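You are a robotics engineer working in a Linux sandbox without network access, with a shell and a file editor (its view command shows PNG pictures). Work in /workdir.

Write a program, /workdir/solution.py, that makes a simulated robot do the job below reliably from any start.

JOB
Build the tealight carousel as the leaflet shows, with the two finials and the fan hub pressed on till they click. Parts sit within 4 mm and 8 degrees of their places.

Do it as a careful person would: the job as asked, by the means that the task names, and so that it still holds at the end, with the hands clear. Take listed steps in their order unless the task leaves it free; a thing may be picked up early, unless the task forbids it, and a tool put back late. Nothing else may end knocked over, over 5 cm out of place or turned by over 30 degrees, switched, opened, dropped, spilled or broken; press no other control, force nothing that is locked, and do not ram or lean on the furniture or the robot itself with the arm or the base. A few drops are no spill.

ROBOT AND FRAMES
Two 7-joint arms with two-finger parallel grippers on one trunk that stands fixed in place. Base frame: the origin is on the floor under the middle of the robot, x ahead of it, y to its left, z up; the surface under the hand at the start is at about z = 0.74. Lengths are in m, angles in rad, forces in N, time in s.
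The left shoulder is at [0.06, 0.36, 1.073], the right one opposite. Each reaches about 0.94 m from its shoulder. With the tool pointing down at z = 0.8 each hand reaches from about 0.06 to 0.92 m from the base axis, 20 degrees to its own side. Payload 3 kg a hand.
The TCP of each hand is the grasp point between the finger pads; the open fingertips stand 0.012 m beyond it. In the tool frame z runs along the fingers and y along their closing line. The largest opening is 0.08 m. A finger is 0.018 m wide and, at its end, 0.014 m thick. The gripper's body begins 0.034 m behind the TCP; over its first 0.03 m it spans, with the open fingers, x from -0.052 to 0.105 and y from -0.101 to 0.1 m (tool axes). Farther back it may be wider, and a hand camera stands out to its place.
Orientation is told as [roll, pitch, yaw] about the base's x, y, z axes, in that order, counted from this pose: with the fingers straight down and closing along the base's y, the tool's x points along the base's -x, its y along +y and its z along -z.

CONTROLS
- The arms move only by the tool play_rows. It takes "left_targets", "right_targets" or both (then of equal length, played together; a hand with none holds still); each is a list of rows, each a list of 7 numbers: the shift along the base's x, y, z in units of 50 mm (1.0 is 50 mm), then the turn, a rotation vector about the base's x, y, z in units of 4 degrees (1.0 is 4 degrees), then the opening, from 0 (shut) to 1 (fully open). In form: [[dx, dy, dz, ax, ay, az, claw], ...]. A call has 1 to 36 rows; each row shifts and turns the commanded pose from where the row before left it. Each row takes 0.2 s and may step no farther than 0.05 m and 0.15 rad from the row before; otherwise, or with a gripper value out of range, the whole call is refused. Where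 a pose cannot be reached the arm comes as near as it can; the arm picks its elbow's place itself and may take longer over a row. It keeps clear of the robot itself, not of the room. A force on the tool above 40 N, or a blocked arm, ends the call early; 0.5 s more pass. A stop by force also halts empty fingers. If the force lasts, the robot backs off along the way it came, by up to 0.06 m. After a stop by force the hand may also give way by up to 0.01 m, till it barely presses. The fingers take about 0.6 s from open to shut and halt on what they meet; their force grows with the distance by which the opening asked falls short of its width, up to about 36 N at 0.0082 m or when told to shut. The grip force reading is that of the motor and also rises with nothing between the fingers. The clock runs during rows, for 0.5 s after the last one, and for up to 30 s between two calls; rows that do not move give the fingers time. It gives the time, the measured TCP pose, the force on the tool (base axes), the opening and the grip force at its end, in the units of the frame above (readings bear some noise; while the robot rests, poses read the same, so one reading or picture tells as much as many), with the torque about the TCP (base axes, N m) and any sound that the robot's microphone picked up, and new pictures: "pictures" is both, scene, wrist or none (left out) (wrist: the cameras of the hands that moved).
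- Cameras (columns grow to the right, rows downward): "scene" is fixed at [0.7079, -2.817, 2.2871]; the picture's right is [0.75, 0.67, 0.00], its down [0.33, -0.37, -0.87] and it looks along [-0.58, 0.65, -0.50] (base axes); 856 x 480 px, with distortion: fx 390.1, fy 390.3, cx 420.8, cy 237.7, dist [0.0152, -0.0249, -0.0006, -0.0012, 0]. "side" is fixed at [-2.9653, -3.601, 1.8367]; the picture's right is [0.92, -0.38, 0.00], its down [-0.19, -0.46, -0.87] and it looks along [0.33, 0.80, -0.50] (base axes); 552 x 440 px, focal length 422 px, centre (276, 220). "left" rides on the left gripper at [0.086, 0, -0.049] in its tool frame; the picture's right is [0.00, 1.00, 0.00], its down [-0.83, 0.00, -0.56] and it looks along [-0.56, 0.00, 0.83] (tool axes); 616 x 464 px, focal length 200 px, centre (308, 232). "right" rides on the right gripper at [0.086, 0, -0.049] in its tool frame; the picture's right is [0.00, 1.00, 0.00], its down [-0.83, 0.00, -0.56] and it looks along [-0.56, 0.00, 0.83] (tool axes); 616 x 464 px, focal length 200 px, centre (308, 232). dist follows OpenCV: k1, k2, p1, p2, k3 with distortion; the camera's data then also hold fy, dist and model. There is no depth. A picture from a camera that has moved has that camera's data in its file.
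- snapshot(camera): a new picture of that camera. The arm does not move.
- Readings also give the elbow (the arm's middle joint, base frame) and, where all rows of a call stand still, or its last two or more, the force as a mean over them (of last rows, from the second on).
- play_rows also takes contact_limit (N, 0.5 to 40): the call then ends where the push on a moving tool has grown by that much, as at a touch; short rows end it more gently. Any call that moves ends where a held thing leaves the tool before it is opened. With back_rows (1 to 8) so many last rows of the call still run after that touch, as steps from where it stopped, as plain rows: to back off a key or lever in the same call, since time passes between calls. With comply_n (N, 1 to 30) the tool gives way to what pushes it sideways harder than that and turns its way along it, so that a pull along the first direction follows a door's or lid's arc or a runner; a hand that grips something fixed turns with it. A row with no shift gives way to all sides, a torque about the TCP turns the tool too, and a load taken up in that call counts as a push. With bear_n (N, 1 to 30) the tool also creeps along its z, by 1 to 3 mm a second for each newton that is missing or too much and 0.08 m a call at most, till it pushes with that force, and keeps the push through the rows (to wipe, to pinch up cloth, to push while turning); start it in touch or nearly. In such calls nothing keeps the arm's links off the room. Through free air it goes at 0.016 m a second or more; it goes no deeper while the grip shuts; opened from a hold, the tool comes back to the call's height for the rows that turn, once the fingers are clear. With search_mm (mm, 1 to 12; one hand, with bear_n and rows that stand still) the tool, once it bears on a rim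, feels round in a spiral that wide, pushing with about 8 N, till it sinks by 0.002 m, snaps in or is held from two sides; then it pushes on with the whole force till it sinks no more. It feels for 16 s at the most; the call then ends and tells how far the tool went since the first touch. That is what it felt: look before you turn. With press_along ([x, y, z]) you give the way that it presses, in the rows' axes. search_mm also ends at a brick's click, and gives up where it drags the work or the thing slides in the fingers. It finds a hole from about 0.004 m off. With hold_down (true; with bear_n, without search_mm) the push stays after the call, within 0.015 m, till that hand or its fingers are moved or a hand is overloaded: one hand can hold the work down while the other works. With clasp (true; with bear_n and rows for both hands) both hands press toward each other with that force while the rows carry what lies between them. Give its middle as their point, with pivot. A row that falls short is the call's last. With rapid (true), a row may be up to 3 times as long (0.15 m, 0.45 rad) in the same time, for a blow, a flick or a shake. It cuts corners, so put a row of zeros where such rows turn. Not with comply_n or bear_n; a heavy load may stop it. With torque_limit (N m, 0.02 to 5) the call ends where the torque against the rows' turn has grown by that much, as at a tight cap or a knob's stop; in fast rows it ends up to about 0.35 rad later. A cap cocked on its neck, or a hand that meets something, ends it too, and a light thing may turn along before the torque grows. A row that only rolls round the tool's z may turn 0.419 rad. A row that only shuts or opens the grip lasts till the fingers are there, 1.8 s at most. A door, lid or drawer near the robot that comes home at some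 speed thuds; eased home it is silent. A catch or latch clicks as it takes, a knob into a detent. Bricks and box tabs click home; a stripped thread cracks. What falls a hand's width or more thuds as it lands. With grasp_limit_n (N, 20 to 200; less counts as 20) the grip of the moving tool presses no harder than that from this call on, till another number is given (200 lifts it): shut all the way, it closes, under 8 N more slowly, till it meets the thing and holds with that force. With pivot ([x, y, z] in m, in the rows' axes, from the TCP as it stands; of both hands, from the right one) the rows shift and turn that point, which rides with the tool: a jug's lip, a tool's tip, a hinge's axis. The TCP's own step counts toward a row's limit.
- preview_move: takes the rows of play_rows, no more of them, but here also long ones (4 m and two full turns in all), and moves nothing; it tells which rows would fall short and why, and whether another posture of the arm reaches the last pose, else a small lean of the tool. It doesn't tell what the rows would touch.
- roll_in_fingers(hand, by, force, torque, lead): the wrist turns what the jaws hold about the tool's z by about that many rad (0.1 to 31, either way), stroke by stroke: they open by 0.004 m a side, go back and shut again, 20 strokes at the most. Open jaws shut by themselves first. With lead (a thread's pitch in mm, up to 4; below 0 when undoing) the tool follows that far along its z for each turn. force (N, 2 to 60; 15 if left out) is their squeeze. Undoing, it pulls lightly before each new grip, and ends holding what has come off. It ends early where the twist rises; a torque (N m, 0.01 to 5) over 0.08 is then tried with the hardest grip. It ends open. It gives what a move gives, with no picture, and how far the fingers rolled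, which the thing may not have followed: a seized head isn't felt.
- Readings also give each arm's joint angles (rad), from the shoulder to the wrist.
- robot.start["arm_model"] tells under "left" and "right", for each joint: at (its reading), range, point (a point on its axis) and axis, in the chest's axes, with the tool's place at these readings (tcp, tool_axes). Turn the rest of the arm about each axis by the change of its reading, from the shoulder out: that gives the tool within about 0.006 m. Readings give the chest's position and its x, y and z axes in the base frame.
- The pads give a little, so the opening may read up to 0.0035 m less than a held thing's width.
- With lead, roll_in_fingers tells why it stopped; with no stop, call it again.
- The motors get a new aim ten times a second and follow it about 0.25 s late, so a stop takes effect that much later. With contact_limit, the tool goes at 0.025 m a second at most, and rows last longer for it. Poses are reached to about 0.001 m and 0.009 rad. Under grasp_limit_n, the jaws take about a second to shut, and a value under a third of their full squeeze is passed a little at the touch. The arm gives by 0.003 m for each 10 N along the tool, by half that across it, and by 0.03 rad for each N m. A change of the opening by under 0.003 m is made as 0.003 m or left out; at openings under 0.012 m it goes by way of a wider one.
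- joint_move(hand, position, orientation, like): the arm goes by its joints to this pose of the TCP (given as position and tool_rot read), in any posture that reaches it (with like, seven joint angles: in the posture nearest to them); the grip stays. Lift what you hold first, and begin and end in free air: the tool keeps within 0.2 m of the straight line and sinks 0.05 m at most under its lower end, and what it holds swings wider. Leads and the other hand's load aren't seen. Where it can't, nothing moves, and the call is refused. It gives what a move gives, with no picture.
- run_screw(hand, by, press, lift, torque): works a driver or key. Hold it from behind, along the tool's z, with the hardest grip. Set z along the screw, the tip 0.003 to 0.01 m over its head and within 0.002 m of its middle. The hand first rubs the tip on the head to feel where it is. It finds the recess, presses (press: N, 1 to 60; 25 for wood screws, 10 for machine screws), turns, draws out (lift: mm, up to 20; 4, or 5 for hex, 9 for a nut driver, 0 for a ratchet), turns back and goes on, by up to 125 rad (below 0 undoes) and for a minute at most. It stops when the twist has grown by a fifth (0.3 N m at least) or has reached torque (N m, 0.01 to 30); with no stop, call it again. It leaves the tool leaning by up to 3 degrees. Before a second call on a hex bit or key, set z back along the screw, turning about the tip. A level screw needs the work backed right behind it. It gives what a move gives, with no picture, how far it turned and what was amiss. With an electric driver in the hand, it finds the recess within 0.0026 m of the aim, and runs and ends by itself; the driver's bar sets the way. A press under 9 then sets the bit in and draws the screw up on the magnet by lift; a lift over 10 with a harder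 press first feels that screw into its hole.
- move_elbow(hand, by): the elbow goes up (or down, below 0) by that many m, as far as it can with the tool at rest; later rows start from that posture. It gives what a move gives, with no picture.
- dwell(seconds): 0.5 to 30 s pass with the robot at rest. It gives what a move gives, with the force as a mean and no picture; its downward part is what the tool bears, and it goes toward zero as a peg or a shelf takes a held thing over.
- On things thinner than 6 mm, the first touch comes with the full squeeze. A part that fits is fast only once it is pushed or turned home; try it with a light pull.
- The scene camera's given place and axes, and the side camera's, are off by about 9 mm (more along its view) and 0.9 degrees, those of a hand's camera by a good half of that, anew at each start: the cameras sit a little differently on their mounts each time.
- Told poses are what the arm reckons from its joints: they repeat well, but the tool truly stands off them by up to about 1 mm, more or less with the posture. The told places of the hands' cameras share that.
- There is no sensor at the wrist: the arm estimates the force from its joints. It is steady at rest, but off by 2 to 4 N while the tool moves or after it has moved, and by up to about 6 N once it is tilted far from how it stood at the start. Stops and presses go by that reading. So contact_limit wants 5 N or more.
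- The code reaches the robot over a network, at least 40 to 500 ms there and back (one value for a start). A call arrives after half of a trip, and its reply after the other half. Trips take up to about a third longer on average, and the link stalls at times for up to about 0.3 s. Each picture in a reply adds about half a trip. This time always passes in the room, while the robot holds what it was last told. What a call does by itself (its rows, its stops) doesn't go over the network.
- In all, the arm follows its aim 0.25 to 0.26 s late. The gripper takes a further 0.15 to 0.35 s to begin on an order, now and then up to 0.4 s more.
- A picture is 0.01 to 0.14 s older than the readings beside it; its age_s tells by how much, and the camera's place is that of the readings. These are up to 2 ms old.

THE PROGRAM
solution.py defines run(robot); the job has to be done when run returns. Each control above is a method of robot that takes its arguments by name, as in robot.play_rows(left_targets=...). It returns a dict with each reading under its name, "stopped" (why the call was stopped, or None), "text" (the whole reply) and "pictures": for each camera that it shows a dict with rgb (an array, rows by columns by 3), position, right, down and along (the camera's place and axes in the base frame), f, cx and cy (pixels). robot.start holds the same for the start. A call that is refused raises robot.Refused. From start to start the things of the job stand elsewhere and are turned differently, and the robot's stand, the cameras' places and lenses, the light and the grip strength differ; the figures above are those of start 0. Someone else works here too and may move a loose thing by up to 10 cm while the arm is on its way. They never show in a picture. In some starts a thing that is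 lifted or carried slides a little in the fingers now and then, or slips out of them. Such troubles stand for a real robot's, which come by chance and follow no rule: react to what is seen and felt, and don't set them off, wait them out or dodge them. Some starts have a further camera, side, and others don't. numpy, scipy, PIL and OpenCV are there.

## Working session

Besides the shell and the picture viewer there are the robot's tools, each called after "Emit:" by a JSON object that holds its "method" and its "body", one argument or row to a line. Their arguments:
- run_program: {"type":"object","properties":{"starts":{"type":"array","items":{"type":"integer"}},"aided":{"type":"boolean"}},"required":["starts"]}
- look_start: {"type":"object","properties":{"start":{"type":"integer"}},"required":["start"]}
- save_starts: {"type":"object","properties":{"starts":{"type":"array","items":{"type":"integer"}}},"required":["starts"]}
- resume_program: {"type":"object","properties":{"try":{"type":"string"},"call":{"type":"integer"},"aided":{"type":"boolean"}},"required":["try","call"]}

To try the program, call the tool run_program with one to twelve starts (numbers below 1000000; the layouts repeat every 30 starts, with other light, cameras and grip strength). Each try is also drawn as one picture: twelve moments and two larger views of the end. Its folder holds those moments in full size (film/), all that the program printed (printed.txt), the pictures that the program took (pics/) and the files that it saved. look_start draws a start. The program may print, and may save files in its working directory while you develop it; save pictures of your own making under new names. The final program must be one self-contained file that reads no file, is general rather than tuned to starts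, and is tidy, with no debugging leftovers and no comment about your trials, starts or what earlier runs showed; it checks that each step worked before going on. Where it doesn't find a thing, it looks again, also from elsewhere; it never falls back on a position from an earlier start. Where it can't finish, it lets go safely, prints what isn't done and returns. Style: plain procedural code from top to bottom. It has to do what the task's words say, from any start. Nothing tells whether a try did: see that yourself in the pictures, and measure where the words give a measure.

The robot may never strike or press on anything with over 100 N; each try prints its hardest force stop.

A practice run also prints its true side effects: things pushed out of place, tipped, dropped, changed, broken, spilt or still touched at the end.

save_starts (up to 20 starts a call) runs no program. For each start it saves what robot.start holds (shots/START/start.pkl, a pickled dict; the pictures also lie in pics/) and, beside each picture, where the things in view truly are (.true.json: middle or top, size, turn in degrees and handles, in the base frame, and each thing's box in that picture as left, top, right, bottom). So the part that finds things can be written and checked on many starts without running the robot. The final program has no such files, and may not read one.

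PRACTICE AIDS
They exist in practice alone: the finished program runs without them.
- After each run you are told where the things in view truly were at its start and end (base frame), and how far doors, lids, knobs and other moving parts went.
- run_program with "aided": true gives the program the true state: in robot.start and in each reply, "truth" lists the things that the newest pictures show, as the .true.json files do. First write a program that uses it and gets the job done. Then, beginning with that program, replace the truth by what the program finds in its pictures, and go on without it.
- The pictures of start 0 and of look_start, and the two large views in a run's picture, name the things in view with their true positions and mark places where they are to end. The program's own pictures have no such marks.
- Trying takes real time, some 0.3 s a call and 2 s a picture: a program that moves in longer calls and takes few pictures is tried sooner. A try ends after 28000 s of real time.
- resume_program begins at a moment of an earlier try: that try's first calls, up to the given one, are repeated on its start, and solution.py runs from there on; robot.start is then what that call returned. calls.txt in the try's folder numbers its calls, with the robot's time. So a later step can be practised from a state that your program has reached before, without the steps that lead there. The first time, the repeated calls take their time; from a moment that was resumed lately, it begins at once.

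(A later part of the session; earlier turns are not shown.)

```bash
cd /workdir; ls; wc -l src/*; cat src/a_geometry.py src/b_parts.py
```

```text
ba.py
build.py
cal0_left_cam.pkl
cal0_left_mix.pkl
cal0_left_tool.pkl
cal0_right_cam.pkl
cal0_right_mix.pkl
cal0_right_tool.pkl
cs.py
dev.py
ds.py
geo.py
lib0.py
m1.py
m2.py
mont.py
pics
runs
shape.py
shots
solution.py
src
start0
t1.py
t2.py
t3.py
t4.py
t5.py
t6.py
t7.py
truth.py
v
vw.py
x
   96 src/a_geometry.py
   80 src/b_parts.py
  348 src/c_vision.py
   91 src/d_motion.py
  139 src/e_room.py
  109 src/f_survey.py
  863 total
"""Builds the tealight carousel in the leaflet's order with the two hand cameras.

Poses are 4 x 4 matrices in the base frame, lengths are in metres and angles in
degrees. The shapes of the parts and of the hand are written in millimetres.
"""
from functools import lru_cache

import cv2
import numpy as np
from numpy.linalg import inv, norm
from scipy.optimize import least_squares
from scipy.spatial import ConvexHull
from scipy.spatial.transform import Rotation

MM = 0.001
HANDS = ("left", "right")
UP = np.array([0.0, 0.0, 1.0])


# ---------------------------------------------------------------- geometry

def frame(position=(0, 0, 0), yaw=0.0, pitch=0.0, roll=0.0):
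    pose = np.eye(4)
    pose[:3, :3] = Rotation.from_euler("xyz", [roll, pitch, yaw], degrees=True).as_matrix()
    pose[:3, 3] = position
    return pose


def apply(pose, points):
    return np.asarray(points, float) @ pose[:3, :3].T + pose[:3, 3]


def shifted(pose, by):
    result = pose.copy()
    result[:3, 3] += by
    return result


def raised(pose, by):
    return shifted(pose, by * UP)


def nudged(pose, step):
    """The pose shifted by step[:3] and turned about its own origin by the rotation vector step[3:]."""
    result = pose.copy()
    result[:3, :3] = Rotation.from_rotvec(step[3:], degrees=True).as_matrix() @ pose[:3, :3]
    result[:3, 3] += step[:3]
    return result


def step_between(start, end):
    turn = Rotation.from_matrix(end[:3, :3] @ start[:3, :3].T).as_rotvec(degrees=True)
    return np.r_[end[:3, 3] - start[:3, 3], turn]


def heading(vector):
    return np.degrees(np.arctan2(vector[1], vector[0]))


def toward(angle):
    return np.array([np.cos(np.radians(angle)), np.sin(np.radians(angle)), 0.0])


def wrapped(angle, period=360.0):
    return (angle + period / 2) % period - period / 2


def tilt(pose):
    return np.degrees(np.arccos(np.clip(pose[2, 2], -1, 1)))


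def apart(a, b):
    """Horizontal distance between two poses."""
    return norm(a[:2, 3] - b[:2, 3])


def ring(radius, z):
    angle = np.linspace(0, 2 * np.pi, int(24 + radius), endpoint=False)
    return MM * np.c_[radius * np.cos(angle), radius * np.sin(angle), np.full(len(angle), z)]


def turned(*profile):
    """Corners of a convex turned piece, given as (radius, height) pairs."""
    return np.vstack([ring(radius, z) for radius, z in profile])


def block(xs, ys, zs):
    return MM * np.array([[x, y, z] for x in xs for y in ys for z in zs], float)


def border(half_x, half_y, z):
    """Points round a rectangle."""
    steps = np.linspace(-0.9, 0.9, 7)
    return np.vstack([block(half_x * steps, (-half_y, half_y), [z]), block((-half_x, half_x), half_y * steps, [z])])


# ---------------------------------------------------------------- the parts

# Colours after white balance: log red/green, log blue/green, tolerance, least and most brightness.
COLOURS = {
    "brown": (0.43, -0.43, 0.15, 0, 9), "pine": (0.16, -0.33, 0.12, 0, 9), "beech": (0.25, -0.44, 0.15, 0, 9),
    "red": (1.05, -0.08, 0.45, 0, 9), "green": (-0.62, -0.55, 0.29, 0, 9), "blue": (-0.35, 0.55, 0.37, 0, 9),
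    "brass": (0.28, -0.90, 0.42, 0, 9), "wax": (0.05, -0.115, 0.065, 0.55, 9), "metal": (0.0, 0.0, 0.12, 0, 9),
    "paper": (0.035, -0.075, 0.08, 0.55, 9), "grey": (0.0, -0.02, 0.08, 0.15, 0.85),
}
PILLAR_SPOTS = [frame([x * MM, 0, 0]) for x in (-80, 80)]
TEALIGHT_SPOTS = [frame(MM * (75 * toward(angle) - 6 * UP)) for angle in (50, 130, 230, 310)]
TREE_SPOTS = [frame(MM * (31 * toward(angle) + 14.5 * UP)) for angle in (30, 150, 270)]
VANE_SPOTS = [frame(MM * (21 * toward(angle) + 25.5 * UP), angle) for angle in range(0, 360, 60)]
BLADE = np.vstack([block([x], (-y, y), (-1.1, 1.1)) for x, y in ((25, 5), (47, 16), (85, 21), (93, 15), (96, 0.1))])
BLADE_SPOT = frame([0, 0, 6 * MM], roll=25)
SHEET = frame(pitch=-60)

# Each thing: its convex pieces with their colours, the outlines of its holes, and after how many degrees round its
# upright axis it looks the same (0: always). Flat things also give points just inside and outside their face.
PARTS = {
    "base": dict(
        pieces=[("brown", turned((100, -20), (100, -1.5), (98.5, 0)))], period=180,
        holes=[ring(3.0, -1)] + [apply(spot, ring(5.0, -1)) for spot in PILLAR_SPOTS],
        inside=np.vstack([ring(90, 0)[::4], ring(45, 0)[::8]]), outside=ring(112, -10)[::5]),
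    "tray": dict(
        pieces=[("grey", block((-150, 150), (-130, 130), (-18, 0)))], period=180, holes=[],
        inside=border(142, 122, 0), outside=border(162, 142, -9)),
    "rack": dict(
        pieces=[("grey", block((-150, 150), (-130, 130), (-18, 0))), (None, block((-140, 140), (1, 17), (0, 16)))],
        period=360, holes=[], inside=border(142, 122, 0), outside=border(162, 142, -9)),
    "leaflet": dict(
        pieces=[("paper", apply(SHEET, block((5, 305), (-211, 211), (-2, 0))))], period=360, holes=[],
        inside=apply(SHEET, np.vstack([block([12], range(-200, 201, 25), [0]),
                                       block(range(30, 300, 30), (-204, 204), [0])])),
        outside=np.vstack([block([-8], range(-200, 201, 25), [0]),
                           apply(SHEET, block(range(20, 150, 20), (-222, 222), [0]))])),
    "tealight": dict(
        pieces=[("metal", turned((18.9, 0), (18.9, 15)))], period=0, holes=[], face=ring(18.7, 15),
        inside=np.vstack([ring(16, 15)[::3], ring(8, 15)[::8]]), outside=ring(23, 15)[::4]),
    "turntable": dict(
        pieces=[("pine", turned((46.5, 3), (47.6, 4), (47.6, 13.5), (46.5, 14.5))),
                ("brass", turned((2.7, 14.5), (2.7, 130.5), (1.9, 131.5))),
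                (None, turned((2.7, -14), (2.7, 3)))],
        holes=[apply(spot, ring(3.5, -1)) for spot in TREE_SPOTS], period=120),
    "tree": dict(
        pieces=[("green", turned((11.6, 8.7), (11.6, 16.3), (9, 23))),
                ("green", turned((9.5, 23), (9.5, 27), (5.8, 34))),
                ("green", turned((6.6, 34), (0.3, 47.5))),
                ("beech", turned((7.3, 0), (7.3, 8.7))), (None, turned((3.4, -8), (3.4, 0)))],
        holes=[], period=0),
    "pillar": dict(
        pieces=[("beech", turned((7.4, 19), (8.6, 35), (8.6, 62), (7.8, 74))),
                ("beech", turned((8.7, 0), (8.7, 9.3), (7, 13))),
                ("beech", turned((7, 13), (8.9, 16.5), (7.4, 20))),
                ("beech", turned((7.8, 74), (8.9, 79.5), (7, 83))),
                ("beech", turned((7, 83), (8.8, 87), (8.8, 95.7))),
                ("beech", turned((3.9, 95.7), (3.9, 114), (3.1, 115))),
                (None, turned((4.8, -14), (4.8, 0)))],
        holes=[], period=0),
    "beam": dict(
        pieces=[("brown", block((-92, 92), (-10.9, 10.9), (0, 12)))], period=180,
        holes=[ring(3.4, 10.8)] + [apply(spot, ring(4.4, 10.8)) for spot in PILLAR_SPOTS]),
    "finial": dict(
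        pieces=[("blue", turned((7.5, 0), (7.5, 9.6))),
                ("blue", turned((6.4, 9.6), (6.4, 14.3), (4.3, 18.4), (0.3, 21.9)))],
        holes=[], period=0),
    "hub": dict(
        pieces=[("red", turned((28.3, 10), (29.1, 10.8), (29.1, 24.7), (28.3, 25.5))),
                ("red", turned((11, 0), (11.8, 0.8), (11.8, 10)))],
        holes=[apply(spot, block((-4.7, 4.7), (-3.1, 3.1), [-0.6])) for spot in VANE_SPOTS], period=60),
    "vane": dict(
        pieces=[("pine", apply(BLADE_SPOT, BLADE)),
                ("pine", block((-6.1, 35), (-5, 5), (0, 11.7))),
                (None, block((-4.5, 4.5), (-2.8, 2.8), (-10.3, 0)))],
        holes=[], period=360,
        inside=np.vstack([block(range(-3, 50, 8), [0], [6]), apply(BLADE_SPOT, block((52, 70, 88), (-13, 0, 13), [0]))]),
        outside=np.vstack([block((-2, 10, 22), (-15, 15), [6]), block((-15, 104), (-6, 0, 6), [6])])),
}
```

```bash
cd /workdir; cat src/c_vision.py
```

```text
# ---------------------------------------------------------------- seeing

CAMERA_PLACE = np.array([0.086, 0.0, -0.049])
FINGERS_DOWN = np.diag([-1.0, 1.0, -1.0, 1.0])


def tool_of(reply, hand):
    roll, pitch, yaw = np.degrees(reply[hand + "_tool_rot"])
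    return frame(reply[hand + "_position"], yaw, pitch, roll) @ FINGERS_DOWN


def make_view(reply, picture, hand, mount, white):
    axes = Rotation.from_matrix(np.c_[picture["right"], picture["down"], picture["along"]]).as_matrix()
    view = dict(hand=hand, tool=tool_of(reply, hand), opening=reply[hand + "_width"], axes=axes, f=picture["f"],
                centre=np.array([picture["cx"], picture["cy"]]) - 0.5, rgb=picture["rgb"].astype(np.float32),
                white=np.float32(white), maps={})
    return aim_view(view, mount)


def project(view, points):
    local = (points - view["camera"][:3, 3]) @ view["camera"][:3, :3]
    return view["centre"] + view["f"] * local[..., :2] / np.maximum(local[..., 2:], 0.005)


def sample(image, pixels):
    """The image's values at pixel positions of any shape; 0 outside it."""
    flat = np.clip(pixels, -9, 9999).reshape(-1, 2).astype(np.float32)
    grid = np.pad(flat, ((0, 512 - len(flat) % 512), (0, 0))).reshape(-1, 512, 2)
    values = cv2.remap(image, grid, None, cv2.INTER_LINEAR)
    return values.reshape(-1, *image.shape[2:])[:len(flat)].reshape(pixels.shape[:-1] + image.shape[2:])


def hand_pieces(opening):
    """Fingers and palm as convex pieces in the tool frame."""
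    finger = MM * np.array([[x, y, z] for x in (-10.5, 10.5)
                            for y, z in ((-0.5, 13), (15, 13), (27, -18), (27, -36), (-0.5, -36))])
    finger[:, 1] += opening / 2
    return [finger, finger * [1, -1, 1], block((-23, 23), (-102, 102), (-33, -70))]


def place_camera(view, mount):
    view["camera"] = np.eye(4)
    view["camera"][:3, :3] = view["axes"] @ Rotation.from_rotvec(mount[3:], degrees=True).as_matrix()
    view["camera"][:3, 3] = apply(view["tool"], CAMERA_PLACE + mount[:3])


def masked(view, pieces):
    """The view with these pieces, given by their corners in the room, left out of account."""
    free = view["free"].copy()
    for corners in pieces:
        hull = cv2.convexHull(np.clip(project(view, corners), -9999, 9999).round().astype(np.int32))
        cv2.fillConvexPoly(free, hull, 0)
        cv2.polylines(free, [hull], True, 0, 2)
    return dict(view, free=free)


def aim_view(view, mount):
    """Corrects the view's camera by its mounting error and masks the hand out of the picture."""
    place_camera(view, mount)
    view["free"] = np.pad(np.ones(np.array(view["rgb"].shape[:2]) - 8, np.float32), 4)
    view["free"] = masked(view, [apply(view["tool"], piece) for piece in hand_pieces(view["opening"])])["free"]
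    return view


def likeness(view, colour):
    """Per pixel, from 0 to 1, how well the picture matches a colour."""
    if colour not in view["maps"]:
        soft = cv2.GaussianBlur(view["rgb"], (0, 0), 1.0) / view["white"] + 0.04
        light = soft.mean(axis=2)
        if colour == "dark":
            match = 1 / (1 + (light / cv2.GaussianBlur(light, (0, 0), 7) / 0.7) ** 4)
        else:
            red, blue, tolerance, least, most = COLOURS[colour]
            distance = np.hypot(np.log(soft[..., 0] / soft[..., 1]) - red, np.log(soft[..., 2] / soft[..., 1]) - blue)
            match = np.clip(0.5 + 5 * np.minimum(light - least, most - light), 0, 1) / (1 + (distance / tolerance) ** 4)
        view["maps"][colour] = match.astype(np.float32)
    return view["maps"][colour]


def trace(view, pose, corners):
    """Points along a convex piece's outline in the picture: in the part's frame, as pixels, and their normals."""
    pixels = project(view, apply(pose, corners))
    order = cv2.convexHull(pixels.astype(np.float32), returnPoints=False)[:, 0]
    order = np.r_[order, order[0]]
    sides = np.diff(pixels[order], axis=0)
    lengths = norm(sides, axis=1) + 1e-9
    ends = np.cumsum(lengths)
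    along = np.linspace(0, ends[-1], int(np.clip(ends[-1] / 2.5, 10, 160)), endpoint=False) + 1e-6
    side = np.minimum(np.searchsorted(ends, along), len(ends) - 1)
    share = (1 - (ends[side] - along) / lengths[side])[:, None]
    points = corners[order[side]] * (1 - share) + corners[order[side + 1]] * share
    normals = sides[side][:, ::-1] * [1, -1] / lengths[side, None]
    return points, project(view, apply(pose, points)), normals


def covered(pixels, outline):
    """Which pixels lie within a traced outline."""
    _, rim, normals = outline
    return ((pixels[:, None] - rim) * normals).sum(axis=2).max(axis=1) < 0


def outlines(view, part, pose):
    """The visible outlines of a part as (colour, points, pixels, normals)."""
    traces = [trace(view, pose, corners) for _, corners in part["pieces"]]
    result = []
    for (colour, _), own in zip(part["pieces"], traces):
        keep = np.ones(len(own[0]), bool)
        for other in traces:
            if other is not own:
                keep &= ~covered(own[1] + 0.3 * own[2], other)
        if colour in COLOURS:
            result.append((colour, *(array[keep] for array in own)))
    flats = [("dark", hole, 0.45) for hole in part["holes"]]
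    if "face" in part:
        flats.append(("wax", part["face"], 0.15))
    for colour, corners, least in flats:
        sight = view["camera"][:3, 3] - apply(pose, corners.mean(axis=0))
        if sight @ pose[:3, 2] > least * norm(sight):
            result.append((colour, *trace(view, pose, corners)))
    return result


def find_edges(view, part, pose, span):
    """Looks up to span pixels across the part's outline for its true edge.

    Gives one row for each outline point in view: the point (3), its edge's pixel (2), the normal (2) and a weight.
    """
    rows = [np.zeros((0, 8))]
    offsets = np.arange(-span - 2.5, span + 2.6, 0.5)
    for colour, points, pixels, normals in outlines(view, part, pose):
        seen = sample(view["free"], pixels) > 0.99
        if not seen.any():
            continue
        points, pixels, normals = points[seen], pixels[seen], normals[seen]
        across = pixels[:, None] + normals[:, None] * offsets[:, None]
        along = normals[:, None, ::-1] * [0.8, -0.8]
        rgb = sum(sample(view["rgb"], across + side * along) for side in (-1, 0, 1)) / (3 * view["white"])
        match = sample(likeness(view, colour), across) * sample(view["free"], across)
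        change = norm(rgb[:, 6:-2] - rgb[:, 2:-6], axis=2)
        strength = change * match[:, :-8] * (1.0 if colour == "metal" else 1.15 - match[:, 8:])
        peaks = (change[:, 1:-1] >= change[:, :-2]) & (change[:, 1:-1] >= change[:, 2:])
        strength = strength[:, 1:-1] * peaks * sample(view["free"], across[:, 9:-1])
        best = np.argmax(strength / (1 + (offsets[5:-5] / span) ** 2), axis=1)
        index = np.arange(len(best))
        before, at, after = (change[index, best + k] for k in range(3))
        offset = offsets[best + 5] + 0.25 * np.clip((after - before) / (2 * at - before - after + 1e-9), -1, 1)
        weight = np.clip((strength[index, best] - 0.015) / 0.05, 0, 1)
        rows.append(np.c_[points, pixels + normals * offset[:, None], normals, weight])
    return np.vstack(rows)


def misfit(view, pose, edges):
    """How many pixels each outline point lies off its edge."""
    return ((project(view, apply(pose, edges[:, :3])) - edges[:, 3:5]) * edges[:, 5:7]).sum(axis=1)


def support(views, pose, edges):
    """The share of the outline in view that lies on an edge of the right colour."""
    good = np.concatenate([rows[:, 7] * (np.abs(misfit(view, pose, rows)) < 1.0) for view, rows in zip(views, edges)])
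    return good.sum() / max(len(good), 20)


def robust(errors, scale):
    return np.sign(errors) * scale * np.sqrt(np.log1p((errors / scale) ** 2))


def fit(views, part, pose, play, spans=(6, 3, 2), pivot=None):
    """Moves a part onto its edges in the views. Gives its pose and its support.

    play tells how far it may be off along (mm) and about (degrees) the axes of pivot, by default those of the room.
    """
    play = np.array(play, float) * [MM, MM, MM, 1, 1, 1]
    free = np.eye(6)[:, play > 0] * play[:, None]
    values = np.zeros(free.shape[1])
    pivot = frame(pose[:3, 3]) if pivot is None else pivot
    offset = inv(pivot) @ pose

    def moved(trial):
        return pivot @ nudged(np.eye(4), free @ trial) @ offset

    def errors(trial):
        now = moved(trial)
        return np.concatenate([rows[:, 7] * robust(misfit(view, now, rows), span / 4)
                               for view, rows in zip(views, edges)] + [trial])

    for span in spans:
        edges = [find_edges(view, part, moved(values), span) for view in views]
        values = least_squares(errors, values, max_nfev=8).x
    return moved(values), support(views, moved(values), edges)


def colour_score(views, colour, points, facing=None):
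    """The mean match with a colour over points (... x n x 3) in all views that show them, or their face."""
    total = weight = 0
    for view in views:
        pixels = project(view, points)
        free = sample(view["free"], pixels)
        sight = view["camera"][:3, 3] - points[..., 0, :]
        distance = norm(sight, axis=-1)
        trust = np.minimum(0.3 / distance, 1) ** 2
        if facing is not None:
            trust = trust * np.clip(((sight * facing).sum(axis=-1) / distance - 0.15) / 0.2, 0, 1)
        total = total + trust * (free * sample(likeness(view, colour), pixels)).sum(axis=-1)
        weight = weight + trust * free.sum(axis=-1)
    return total / (weight + 0.15 * points.shape[-2])


def spin_onto_holes(views, part, pose, period):
    """The pose turned about its own axis till its holes lie on dark spots."""
    middles = np.array([hole.mean(axis=0) for hole in part["holes"]])
    poses = [pose @ frame(yaw=yaw) for yaw in np.arange(-period / 2, period / 2, 1.0)]
    scores = colour_score(views, "dark", np.array([apply(each, middles) for each in poses]))
    return poses[np.argmax(np.convolve(np.r_[scores[-2:], scores, scores[:2]], np.ones(5), "valid"))]


def solve_mount(views, base):
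    """Finds how the camera truly sits on the hand from several views of the base.

    Gives the mounting error, the base's pose and the support of the worst view.
    """
    scale = np.array([10 * MM] * 3 + [1.0] * 3 + [20 * MM, 20 * MM, 5 * MM, 10.0])
    values = np.zeros(10)

    def arrange(trial):
        trial = trial * scale
        for view in views:
            place_camera(view, trial[:6])
        return nudged(base, np.r_[trial[6:9], 0, 0, trial[9]])

    for span in (28, 10, 4, 3, 2, 2):
        pose = arrange(values)
        for view in views:
            aim_view(view, values[:6] * scale[:6])
        if span == 3:
            spun = spin_onto_holes(views, PARTS["base"], pose, 180)
            base[:3, :3], pose = spun[:3, :3], spun
        part = PARTS["base"] if span <= 3 else dict(PARTS["base"], holes=[])
        edges = [find_edges(view, part, pose, span) for view in views]

        def errors(trial):
            moved = arrange(trial)
            return np.concatenate([rows[:, 7] * robust(misfit(view, moved, rows), span / 4)
                                   for view, rows in zip(views, edges)] + [trial])

        values = least_squares(errors, values, max_nfev=15).x
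    pose = arrange(values)
    return values[:6] * scale[:6], pose, min(support([view], pose, [rows]) for view, rows in zip(views, edges))


def probes(part):
    """The colour by which a part is found, and points within it that must show that colour."""
    colour = "wax" if "face" in part else part["pieces"][0][0]
    if "inside" in part:
        return colour, part["inside"]
    own = [corners for each, corners in part["pieces"] if each == colour]
    pick = np.random.default_rng(0)
    return colour, np.vstack([corners.mean(axis=0) + share * pick.permutation(corners - corners.mean(axis=0))[:count]
                              for corners in own for share, count in ((0.9, 24 // len(own)), (0.5, 12 // len(own)))])


def pose_scores(views, part, places, turns):
    """How well the part shows with the middle of its probes at these places and turned by these matrices."""
    colour, inside = probes(part)
    facing = turns[..., 2] if "face" in part else None
    scores = [colour_score(views, colour, places[..., None, :] + (points - inside.mean(axis=0)) @ turns.swapaxes(-1, -2),
                           facing) for points in (inside, part.get("outside")) if points is not None]
    return scores[0] - sum(scores[1:])


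def climb(views, part, place, turn, play):
    """Betters a rough pose by trying poses round it."""
    dice = np.random.default_rng(0)
    for size in (1.0, 0.6, 0.35, 0.2):
        steps = np.vstack([np.zeros(6), dice.uniform(-size, size, (150, 6)) * play])
        places = place + MM * steps[:, :3]
        turns = Rotation.from_rotvec(steps[:, 3:], degrees=True).as_matrix() @ turn
        scores = pose_scores(views, part, places, turns)
        best = np.argmax(np.where(scores >= scores.max() - 0.01, -norm(
            places - places[scores >= scores.max() - 0.01].mean(axis=0), axis=1), -np.inf))
        place, turn = places[best], turns[best]
    pose = np.eye(4)
    pose[:3, :3], pose[:3, 3] = turn, place - turn @ probes(part)[1].mean(axis=0)
    return pose, scores[best]


def attitudes(part, tumbled):
    """The ways in which a part may lie, as rotation matrices."""
    yaws = np.arange(0, 360, 20)
    if not tumbled:
        angles = [(0, 0, yaw) for yaw in np.arange(0, part["period"] if part["period"] >= 180 else 1, 10)]
    elif part["period"] >= 180:
        angles = [(roll, 0, yaw) for roll in range(0, part["period"], 45) for yaw in yaws]
    else:
        angles = [(0, 0, 0), (180, 0, 0)] + [(0, pitch, yaw) for pitch in range(23, 160, 22) for yaw in yaws]
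    return Rotation.from_euler("xyz", angles, degrees=True).as_matrix()


def lattice(centre, reach, step):
    axes = [middle + np.arange(-span, span + 1e-6, step) for middle, span in zip(centre, reach)]
    return np.stack(np.meshgrid(*axes, indexing="ij"), axis=-1).reshape(-1, 3)


def corners_of(thing):
    return [apply(thing["pose"], corners) for _, corners in PARTS[thing["kind"]]["pieces"]]


def middle_of(thing):
    return apply(thing["pose"], probes(PARTS[thing["kind"]])[1].mean(axis=0))


def find_flat(views, kind, places, yaws):
    """The pose of the base, a tray or the leaflet among these places and yaws, and how well it shows there."""
    part = PARTS[kind]
    turns = Rotation.from_euler("z", np.array(yaws, float)[:, None], degrees=True).as_matrix()
    middles = places[:, None] + turns @ part["inside"].mean(axis=0)
    scores = pose_scores(views, part, middles, turns)
    place, turn = np.unravel_index(np.argmax(scores), scores.shape)
    return climb(views, part, middles[place, turn], turns[turn], [10, 10, 0, 0, 0, 4])


def find_parts(views, kind, places, count, tumbled):
    """Up to count things of a kind whose middles lie at any of these places."""
    part = PARTS[kind]
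    colour, inside = probes(part)
    turns = attitudes(part, tumbled)
    sway = 15 if tumbled else 3 if kind == "vane" else 0
    play = [4, 4, 4, sway, sway, 12 if tumbled or part["period"] >= 180 else 0]
    shown = colour_score(views, colour, places[:, None])
    places = places[np.argsort(-shown)[:np.clip(np.sum(shown > 0.2), 1, 12000 if len(turns) < 5 else 2500)]]
    scores = np.vstack([pose_scores(views, part, some[:, None], turns)
                        for some in np.array_split(places, len(places) * len(turns) // 20000 + 1)])
    found = []
    for _ in range(count + 6):
        place, turn = np.unravel_index(np.argmax(scores), scores.shape)
        if scores[place, turn] < 0.3 or len(found) == count:
            break
        scores[norm(places - places[place], axis=1) < 0.015] = 0
        pose, score = climb(views, part, places[place], turns[turn], play)
        if score < 0.35:
            continue
        pose, good = fit(views, dict(part, holes=[]), pose, play, spans=(7, 5, 4, 3, 2))
        if good > 0.35:
            found.append(dict(kind=kind, pose=pose, host=None, good=good, score=score))
            views = [masked(view, corners_of(found[-1])) for view in views]
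            scores[norm(places - middle_of(found[-1]), axis=1) < 0.025] = 0
    return found
```

```bash
cd /workdir; cat src/d_motion.py src/e_room.py src/f_survey.py; cat x/common.py x/e3.py build.py
```

```text
# ---------------------------------------------------------------- moving

SHOULDERS = {"left": np.array([0.06, 0.36, 1.073]), "right": np.array([0.06, -0.36, 1.073])}
WRIST_MIDDLE = {"left": -45.0, "right": 45.0}
ROW_UNITS = np.array([0.05] * 3 + [4.0] * 3)
ARMS = {hand: dict(mount=np.zeros(6), white=np.full(3, 150.0), opening=0.08, held=None) for hand in HANDS}
STATE = dict(robot=None, reply=None, hand=None, aim=None, table=0.74, things=[])


def tool_now(hand):
    return tool_of(STATE["reply"], hand)


def aim_of(hand):
    """The commanded pose; that of a hand that has been idle is where it stands."""
    return STATE["aim"] if STATE["hand"] == hand else tool_now(hand)


def coordinates(hand, tool):
    """x, y, z, yaw, pitch and roll of a tool pose, the yaw counted as the wrist's last joint would turn."""
    roll, pitch, yaw = Rotation.from_matrix((tool @ FINGERS_DOWN)[:3, :3]).as_euler("xyz", degrees=True)
    middle = heading(tool[:3, 3] - SHOULDERS[hand]) + WRIST_MIDDLE[hand]
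    return np.r_[tool[:3, 3], middle + wrapped(yaw - middle), pitch, roll]


def between(hand, start, end, stride):
    """Tool poses from start to end, at most stride apart."""
    start, end = coordinates(hand, start), coordinates(hand, end)
    count = np.ceil(max(norm((end - start)[:3]) / stride, np.abs(end - start)[3:].sum() / 8, 1))
    return [frame(each[:3], *each[3:]) @ FINGERS_DOWN for each in np.linspace(start, end, int(count) + 1)[1:]]


def rows_along(hand, poses):
    claw = float(np.clip(ARMS[hand]["opening"] / 0.08, 0, 1))
    return [(step_between(start, end) / ROW_UNITS).tolist() + [claw]
            for start, end in zip([aim_of(hand)] + poses, poses)]


def play(hand, poses, pictures="none", **options):
    """Moves the tool through the poses, one a row. Gives the last reply."""
    for first in range(0, len(poses), 36):
        part = poses[first:first + 36]
        reply = STATE["robot"].play_rows(**{hand + "_targets": rows_along(hand, part)}, **options,
                                         pictures=pictures if first + 36 >= len(poses) else "none")
        aim, tool = part[-1], tool_of(reply, hand)
        if reply["stopped"]:
            line = np.vstack([np.linspace(start[:3, 3], end[:3, 3], 20)
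                              for start, end in zip([aim_of(hand)] + part, part)])
            nearest = np.argmin(norm(line - tool[:3, 3], axis=1))
            aim = shifted(part[nearest // 20], line[nearest] - part[nearest // 20][:3, 3])
        if "bear_n" in options or norm(aim[:3, 3] - tool[:3, 3]) > 0.004:
            aim = tool
        STATE.update(reply=reply, hand=hand, aim=aim)
        if reply["stopped"]:
            break
    return reply


def move(hand, *goals, stride=0.04, still=0, **options):
    """Moves the tool in straight lines through the goals."""
    poses = [aim_of(hand)]
    for goal in goals:
        poses += between(hand, poses[-1], goal, stride)
    return play(hand, poses[1:] + poses[-1:] * still, **options)


def grip(hand, opening):
    """Sets the fingers' opening and gives the one they reach."""
    ARMS[hand]["opening"] = opening
    return play(hand, [aim_of(hand)] * 2)[hand + "_width"]


def steer(hand, goal, **options):
    """Moves slowly to the goal and takes out what the joints' friction leaves over. Tells if it got there."""
    if move(hand, goal, stride=0.004, still=1, **options)["stopped"]:
        return False
    for _ in range(4):
        error = step_between(tool_now(hand), goal)
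        if norm(error[:2]) < 0.25 * MM and abs(error[2]) < 0.5 * MM and norm(error[3:]) < 0.25:
            break
        play(hand, [nudged(aim_of(hand), 0.8 * np.clip(error, -0.04 * ROW_UNITS * [1, 1, 1, 8, 8, 8],
                                                       0.04 * ROW_UNITS * [1, 1, 1, 8, 8, 8]))] * 2)
    return norm(error[:3]) < 1.5 * MM


def view_here(hand):
    """Lets the hand come to rest and takes a view."""
    reply = play(hand, [aim_of(hand)] * 2, pictures="wrist")
    return make_view(reply, reply["pictures"][hand], hand, ARMS[hand]["mount"], ARMS[hand]["white"])


# ---------------------------------------------------------------- keeping clear

FAR = 0.03
FOLDED, STRETCHED = 0.19, 0.71
PARKED = {hand: frame([0.33, side * 0.55, 1.05]) @ FINGERS_DOWN for hand, side in zip(HANDS, (1, -1))}
PALM = [block((-23, 23), (-102, 102), (-33, -50)), block((-33, 33), (-102, 102), (-50, -100)),
        block((-53, 0), (-17, 17), (-39, -76)), block((68, 106), (-15, 15), (-33, -70)),
        np.vstack([block((70, 90), (-7, 7), [-60]), block((20, 45), (-7, 7), [-115])]),
        turned((46, -100), (60, -170), (60, -280))]
FINGER = [block((-9.5, 9.5), (0, 14), (12.7, -5)),
          np.vstack([block((-10, 10), (2, 15), [-5]), block((-11, 11), (6, 27), (-18, -36))])]


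def solid(pieces):
    """Convex pieces as their face planes and as points along their edges, for measuring gaps."""
    hulls = [ConvexHull(corners) for corners in pieces]
    points = np.vstack(pieces + [
        np.linspace(hull.points[hull.simplices], hull.points[np.roll(hull.simplices, 1, axis=1)], 40).reshape(-1, 3)
        for hull in hulls])
    points = points[np.unique(np.round(points / 0.004), axis=0, return_index=True)[1]]
    return dict(points=points, low=points.min(axis=0) - FAR, high=points.max(axis=0) + FAR,
                radius=norm(points, axis=1).max(), planes=[np.unique(hull.equations.round(6), axis=0) for hull in hulls])


@lru_cache(maxsize=None)
def solid_of(kind):
    return solid(PALM if kind == "palm" else [corners for _, corners in PARTS[kind]["pieces"]])


@lru_cache(maxsize=None)
def fingers(opening):
    return solid([(corners + [0, opening / 2, 0]) * [1, side, 1] for corners in FINGER for side in (1, -1)])


def distance_to(shape, points):
    points = points[((points > shape["low"]) & (points < shape["high"])).all(axis=1)]
    if not len(points):
        return FAR
    return min((points @ planes[:, :3].T + planes[:, 3]).max(axis=1).min() for planes in shape["planes"])


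def gap(shape, pose, things):
    """The least distance, up to FAR, from a solid at a pose to the table and the things."""
    least = min(FAR, apply(pose, shape["points"])[:, 2].min() - STATE["table"])
    for thing in things:
        other = solid_of(thing["kind"])
        relative = inv(thing["pose"]) @ pose
        if norm(relative[:3, 3]) < shape["radius"] + other["radius"] + FAR:
            least = min(least, distance_to(other, apply(relative, shape["points"])),
                        distance_to(shape, apply(inv(relative), other["points"])))
    return least


def others(*things):
    return [each for each in STATE["things"] if not any(each is thing for thing in things)]


def hand_gap(hand, tool):
    """The least distance from the hand and what it holds to anything else."""
    held = ARMS[hand]["held"]
    shapes = [(solid_of("palm"), tool), (fingers(held["width"] if held else round(ARMS[hand]["opening"], 3)), tool)]
    if held:
        shapes.append((solid_of(held["kind"]), tool @ held["hold"]))
    return min(gap(shape, pose, others(held)) for shape, pose in shapes)


def stretch(hand, tool):
    """The distance from the shoulder to the wrist."""
    arm = tool[:3, 3] - 0.207 * tool[:3, 2] - SHOULDERS[hand]
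    along = arm @ tool[:3, 2]
    return np.hypot(along, norm(arm - along * tool[:3, 2]) - 0.088)


def twist(hand, tool):
    """How far the wrist's last joint is from the middle of its range."""
    return abs(coordinates(hand, tool)[3] - heading(tool[:3, 3] - SHOULDERS[hand]) - WRIST_MIDDLE[hand])


def within_reach(hand, tool):
    """The pose shifted level, if need be, till the arm is neither stretched nor folded to its end."""
    outward = toward(heading(tool[:3, 3] - 0.207 * tool[:3, 2] - SHOULDERS[hand]))
    for _ in range(6):
        length = stretch(hand, tool)
        tool = shifted(tool, outward * (np.clip(length, FOLDED, STRETCHED) - length))
    return tool


def way(hand, start, goal, height):
    """Tool poses that lead up to a height, across and down to the goal."""
    up, over = (raised(pose, max(height - pose[2, 3], 0)) for pose in (start, goal))
    poses = between(hand, start, up, 0.02) + [up] + between(hand, up, over, 0.035) + [over]
    return [within_reach(hand, pose) for pose in poses + between(hand, over, goal, 0.02)[:-1]] + [goal]


def feasible(hand, poses):
    """Asks the robot whether the arm can follow these poses."""
    some = [poses[k] for k in np.unique(np.linspace(0, len(poses) - 1, 30).round().astype(int))]
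    try:
        reply = STATE["robot"].preview_move(**{hand + "_targets": rows_along(hand, some)})
    except STATE["robot"].Refused:
        return False
    return not any("fall short" in key for key in reply)


def lowest_way(hand, goal):
    """The lowest way to the goal that keeps clear of everything."""
    start = aim_of(hand)
    for height in np.arange(max(start[2, 3], goal[2, 3]), 1.17, 0.015):
        across = between(hand, *(raised(pose, height - pose[2, 3]) for pose in (start, goal)), 0.02)
        if all(hand_gap(hand, within_reach(hand, pose)) > 0.014 for pose in across):
            return way(hand, start, goal, height)
    return way(hand, start, goal, 1.17)


def travel(hand, goal):
    """Takes the hand to the goal, with the other one out of its way. Tells if it got there."""
    other = HANDS[1 - HANDS.index(hand)]
    if apart(tool_now(other), PARKED[other]) > 0.05:
        play(other, lowest_way(other, PARKED[other]))
    reply = play(hand, lowest_way(hand, goal))
    return not reply["stopped"] and norm(step_between(tool_now(hand), goal)[:3]) < 0.005


def look_from(hand, tool):
    """A view from this tool pose, or from as near above it as is safe; no view where the arm can't get there."""
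    for lift in np.arange(0, 0.2, 0.01):
        goal = within_reach(hand, raised(tool, lift))
        if hand_gap(hand, goal) > 0.018:
            if twist(hand, goal) < 160 and feasible(hand, lowest_way(hand, goal)) and travel(hand, goal):
                return [view_here(hand)]
            break
    return []


def camera_at(place, yaw, lean=0.0, roll=0.0):
    """The tool pose that has the hand's camera at this place."""
    return frame(place, yaw, -lean, roll) @ FINGERS_DOWN @ frame(-CAMERA_PLACE)


# ---------------------------------------------------------------- finding the kit

# How many there are of each part and how high its middle stands over the table in the tray (mm).
KIT = {"hub": (1, 33), "finial": (2, 25), "tree": (3, 38), "turntable": (1, 27), "pillar": (2, 75), "beam": (1, 30),
       "vane": (6, 36), "tealight": (4, 25)}
LOOK_ALIKE = [{"base", "beam"}, {"turntable", "pillar", "vane"}]
# Views for calibrating: yaw from the arm's bearing, lean, roll, and the camera's distance and height from the base.
BASE_VIEWS = [(0, 0, 0, 0.10, 0.27), (-80, 0, 0, 0.06, 0.20), (0, 0, 20, 0.06, 0.20), (80, 0, 0, 0.06, 0.20),
              (0, 25, 0, 0.14, 0.16), (0, -20, 0, 0.0, 0.22)]
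# Views of each side of the table: the camera's place from the base's middle, yaw and lean.
SIDE_VIEWS = {
    "left": [((-0.30, 0.20, 0.15), 0, -20), ((-0.08, 0.04, 0.18), 70, 0), ((-0.03, 0.22, 0.20), 0, 0),
             ((0.06, 0.40, 0.20), -90, 0), ((0.23, 0.22, 0.21), -165, 0)],
    "right": [((-0.18, -0.25, 0.22), 0, 0), ((-0.05, -0.52, 0.22), 60, 0), ((0.0, -0.28, 0.24), -45, 0)],
}


def known(kind):
    return [thing for thing in STATE["things"] if thing["kind"] == kind]


def white_of(pixels):
    """The colour of the lighter half of the grey among these pixels."""
    grey = pixels[np.ptp(np.log(pixels + 5), axis=1) < 0.25]
    return np.median(grey[grey.sum(axis=1) >= np.median(grey.sum(axis=1))], axis=0)


def balance(hand, views, points):
    """Sets the hand's white from the grey that its views show at these points."""
    pixels = [project(view, points) for view in views]
    ARMS[hand]["white"] = white_of(np.vstack(
        [sample(view["rgb"], each)[sample(view["free"], each) > 0.99] for view, each in zip(views, pixels)]))
    for view in views:
        view.update(white=np.float32(ARMS[hand]["white"]), maps={})


def find_base():
    """Finds the base and the leaflet roughly, at first from where the hands stand."""
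    table = lattice([0.58, 0, STATE["table"]], [0.26, 0.4, 0], 0.01)
    for attempt in range(3):
        views = []
        for hand, side in zip(HANDS, (1, -1)):
            if attempt:
                move(hand, frame([0.25 + 0.15 * attempt, side * 0.2, 1.1], -side * 15) @ FINGERS_DOWN)
            views.append(view_here(hand))
            balance(hand, views[-1:], table)
        base, score = find_flat(views, "base", table + 0.02 * UP, [90])
        behind = lattice(base[:3, 3] + [0.18, 0, -0.02], [0.09, 0.16, 0], 0.01)
        leaflet, shown = find_flat(views, "leaflet", behind, range(-9, 10, 3))
        if score > 0.35 and shown > 0.15:
            STATE["things"] += [dict(kind="base", pose=base, host=None), dict(kind="leaflet", pose=leaflet, host=None)]
            return True
    return False


def calibrate(hand):
    """Finds the hand camera's white and its true place on the hand by looking at the base. Gives the views."""
    base = known("base")[0]
    views = []
    for extra in (0.0, 0.03):
        bearing = heading(base["pose"][:3, 3] - SHOULDERS[hand])
        for turn, lean, roll, back, height in BASE_VIEWS:
            place = base["pose"][:3, 3] - (back + extra) * toward(bearing + turn) + (height + extra) * UP
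            place[2] = max(place[2], STATE["table"] + 0.235) if turn or roll else place[2]
            views += look_from(hand, camera_at(place, bearing + turn, lean, roll))
        if len(views) < 4:
            continue
        balance(hand, views, apply(base["pose"], ring(120, -20)))
        start = find_flat(views[:1], "base", lattice(base["pose"][:3, 3], [0.12, 0.12, 0], 0.008), [90])[0]
        ARMS[hand]["mount"], pose, good = solve_mount(views, start)
        if good > 0.5:
            base["pose"], STATE["table"] = pose, pose[2, 3] - 0.02
            return [aim_view(view, ARMS[hand]["mount"]) for view in views]
    return []


def seek(views, kind, centre, reach, tumbled):
    """Looks in the views for those of a kind that are missing, and notes the ones that it finds."""
    count, height = KIT[kind]
    alike = {"leaflet", kind}.union(*(group for group in LOOK_ALIKE if kind in group))
    hidden = [corners for thing in STATE["things"] if thing["kind"] in alike for corners in corners_of(thing)]
    places = lattice([*centre[:2], STATE["table"] + (25 if tumbled else height) * MM], [*reach, 0.02], 0.004)
    if views and len(known(kind)) < count:
        STATE["things"] += find_parts([masked(view, hidden) for view in views], kind, places,
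                                      count - len(known(kind)), tumbled or kind == "tealight")


def survey(hand, views):
    """Finds the tray on the hand's side and the parts on and round it."""
    base, leaflet = known("base")[0]["pose"], known("leaflet")[0]
    behind = lattice(base[:3, 3] + [0.18, 0, -0.02], [0.09, 0.16, 0], 0.01)
    STATE["views"] = STATE.get("views", []) + views
    rough = find_flat(STATE["views"], "leaflet", behind, range(-9, 10, 3))[0]
    leaflet["pose"] = fit(STATE["views"], PARTS["leaflet"], rough, [8, 8, 0, 0, 0, 3])[0]
    for place, yaw, lean in SIDE_VIEWS[hand]:
        views = views + look_from(hand, camera_at(base[:3, 3] + place, yaw, lean))
    side = 1 if hand == "left" else -1
    for kind in KIT:
        if (kind in ("beam", "vane", "tealight")) == (hand == "left"):
            seek(views, kind, base[:3, 3] + [0, side * 0.3, 0], [0.3, 0.28], False)
    kind = "rack" if hand == "left" else "tray"
    bare = [masked(view, [corners for thing in STATE["things"] for corners in corners_of(thing)]) for view in views]
    places = lattice(base[:3, 3] + [-0.03, side * 0.28, -0.002], [0.12, 0.1, 0], 0.01)
    rough = find_flat(bare, kind, places, range(-15, 16, 3))[0]
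    pose, good = fit(bare, PARTS[kind], rough, [8, 8, 0, 0, 0, 3], spans=(20, 14, 7, 3, 2))
    STATE["things"].append(dict(kind=kind, pose=pose, host=None, good=good))
    return views


import pickle
LOG = []
NOTES = open("notes.txt", "w")
def note(*a):
    print(*[np.round(x, 4).tolist() if isinstance(x, np.ndarray) else x for x in a], file=NOTES, flush=True)
class Spy:
    def __init__(self, robot):
        self.robot = robot; self.start = robot.start; self.Refused = robot.Refused
    def __getattr__(self, name):
        def call(**k):
            r = getattr(self.robot, name)(**k)
            if name in ("play_rows", "joint_move"):
                h = "left" if "left_targets" in k or k.get("hand") == "left" else "right"
                extra = {a: b for a, b in r.items() if a not in self.start and "allow a turn" not in a and "mean" not in a}
                note("  #%d" % (len(LOG) + 1), name[0], h[0], len(k.get(h + "_targets", [])), {a: b for a, b in k.items() if "targets" not in a and a != "pictures"} or "",
                     "t=%.1f" % r["time"], r[h + "_position"], np.degrees(r[h + "_tool_rot"]).round(1), "F", np.array(r[h + "_ft_force"]).round(1), "w", r[h + "_width"], r[h + "_grip_force"], r["stopped"] or "", extra or "")
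            LOG.append({**r, "pictures": {c: {a: b for a, b in p.items() if a != "rgb"} for c, p in r.get("pictures", {}).items()}})
            return r
        return call
def dump():
    pickle.dump(LOG, open("log.pkl", "wb"))
def run(robot):
    STATE.update(robot=Spy(robot), reply=robot.start)
    try:
        ok = find_base()
        note("base", ok, [t["pose"][:3, 3] for t in STATE["things"]])
        for hand in ("right", "left"):
            views = calibrate(hand)
            note("cal", hand, len(views), ARMS[hand]["mount"], ARMS[hand]["white"], known("base")[0]["pose"][:3, 3])
            n = len(views)
            views = survey(hand, views)
            note("survey", len(views) - n)
        print({k: len(known(k)) for k in KIT if len(known(k)) != KIT[k][0]})
        pickle.dump((STATE["things"], ARMS), open("things.pkl", "wb"))
    finally: dump()
#!/usr/bin/env python3
# build.py [extra files...] -> solution.py
import sys,glob
files=sorted(glob.glob('/workdir/src/[a-y]_*.py'))+sys.argv[1:]
open('/workdir/solution.py','w').write(''.join(open(f).read() for f in files).rstrip()+'\n')
```

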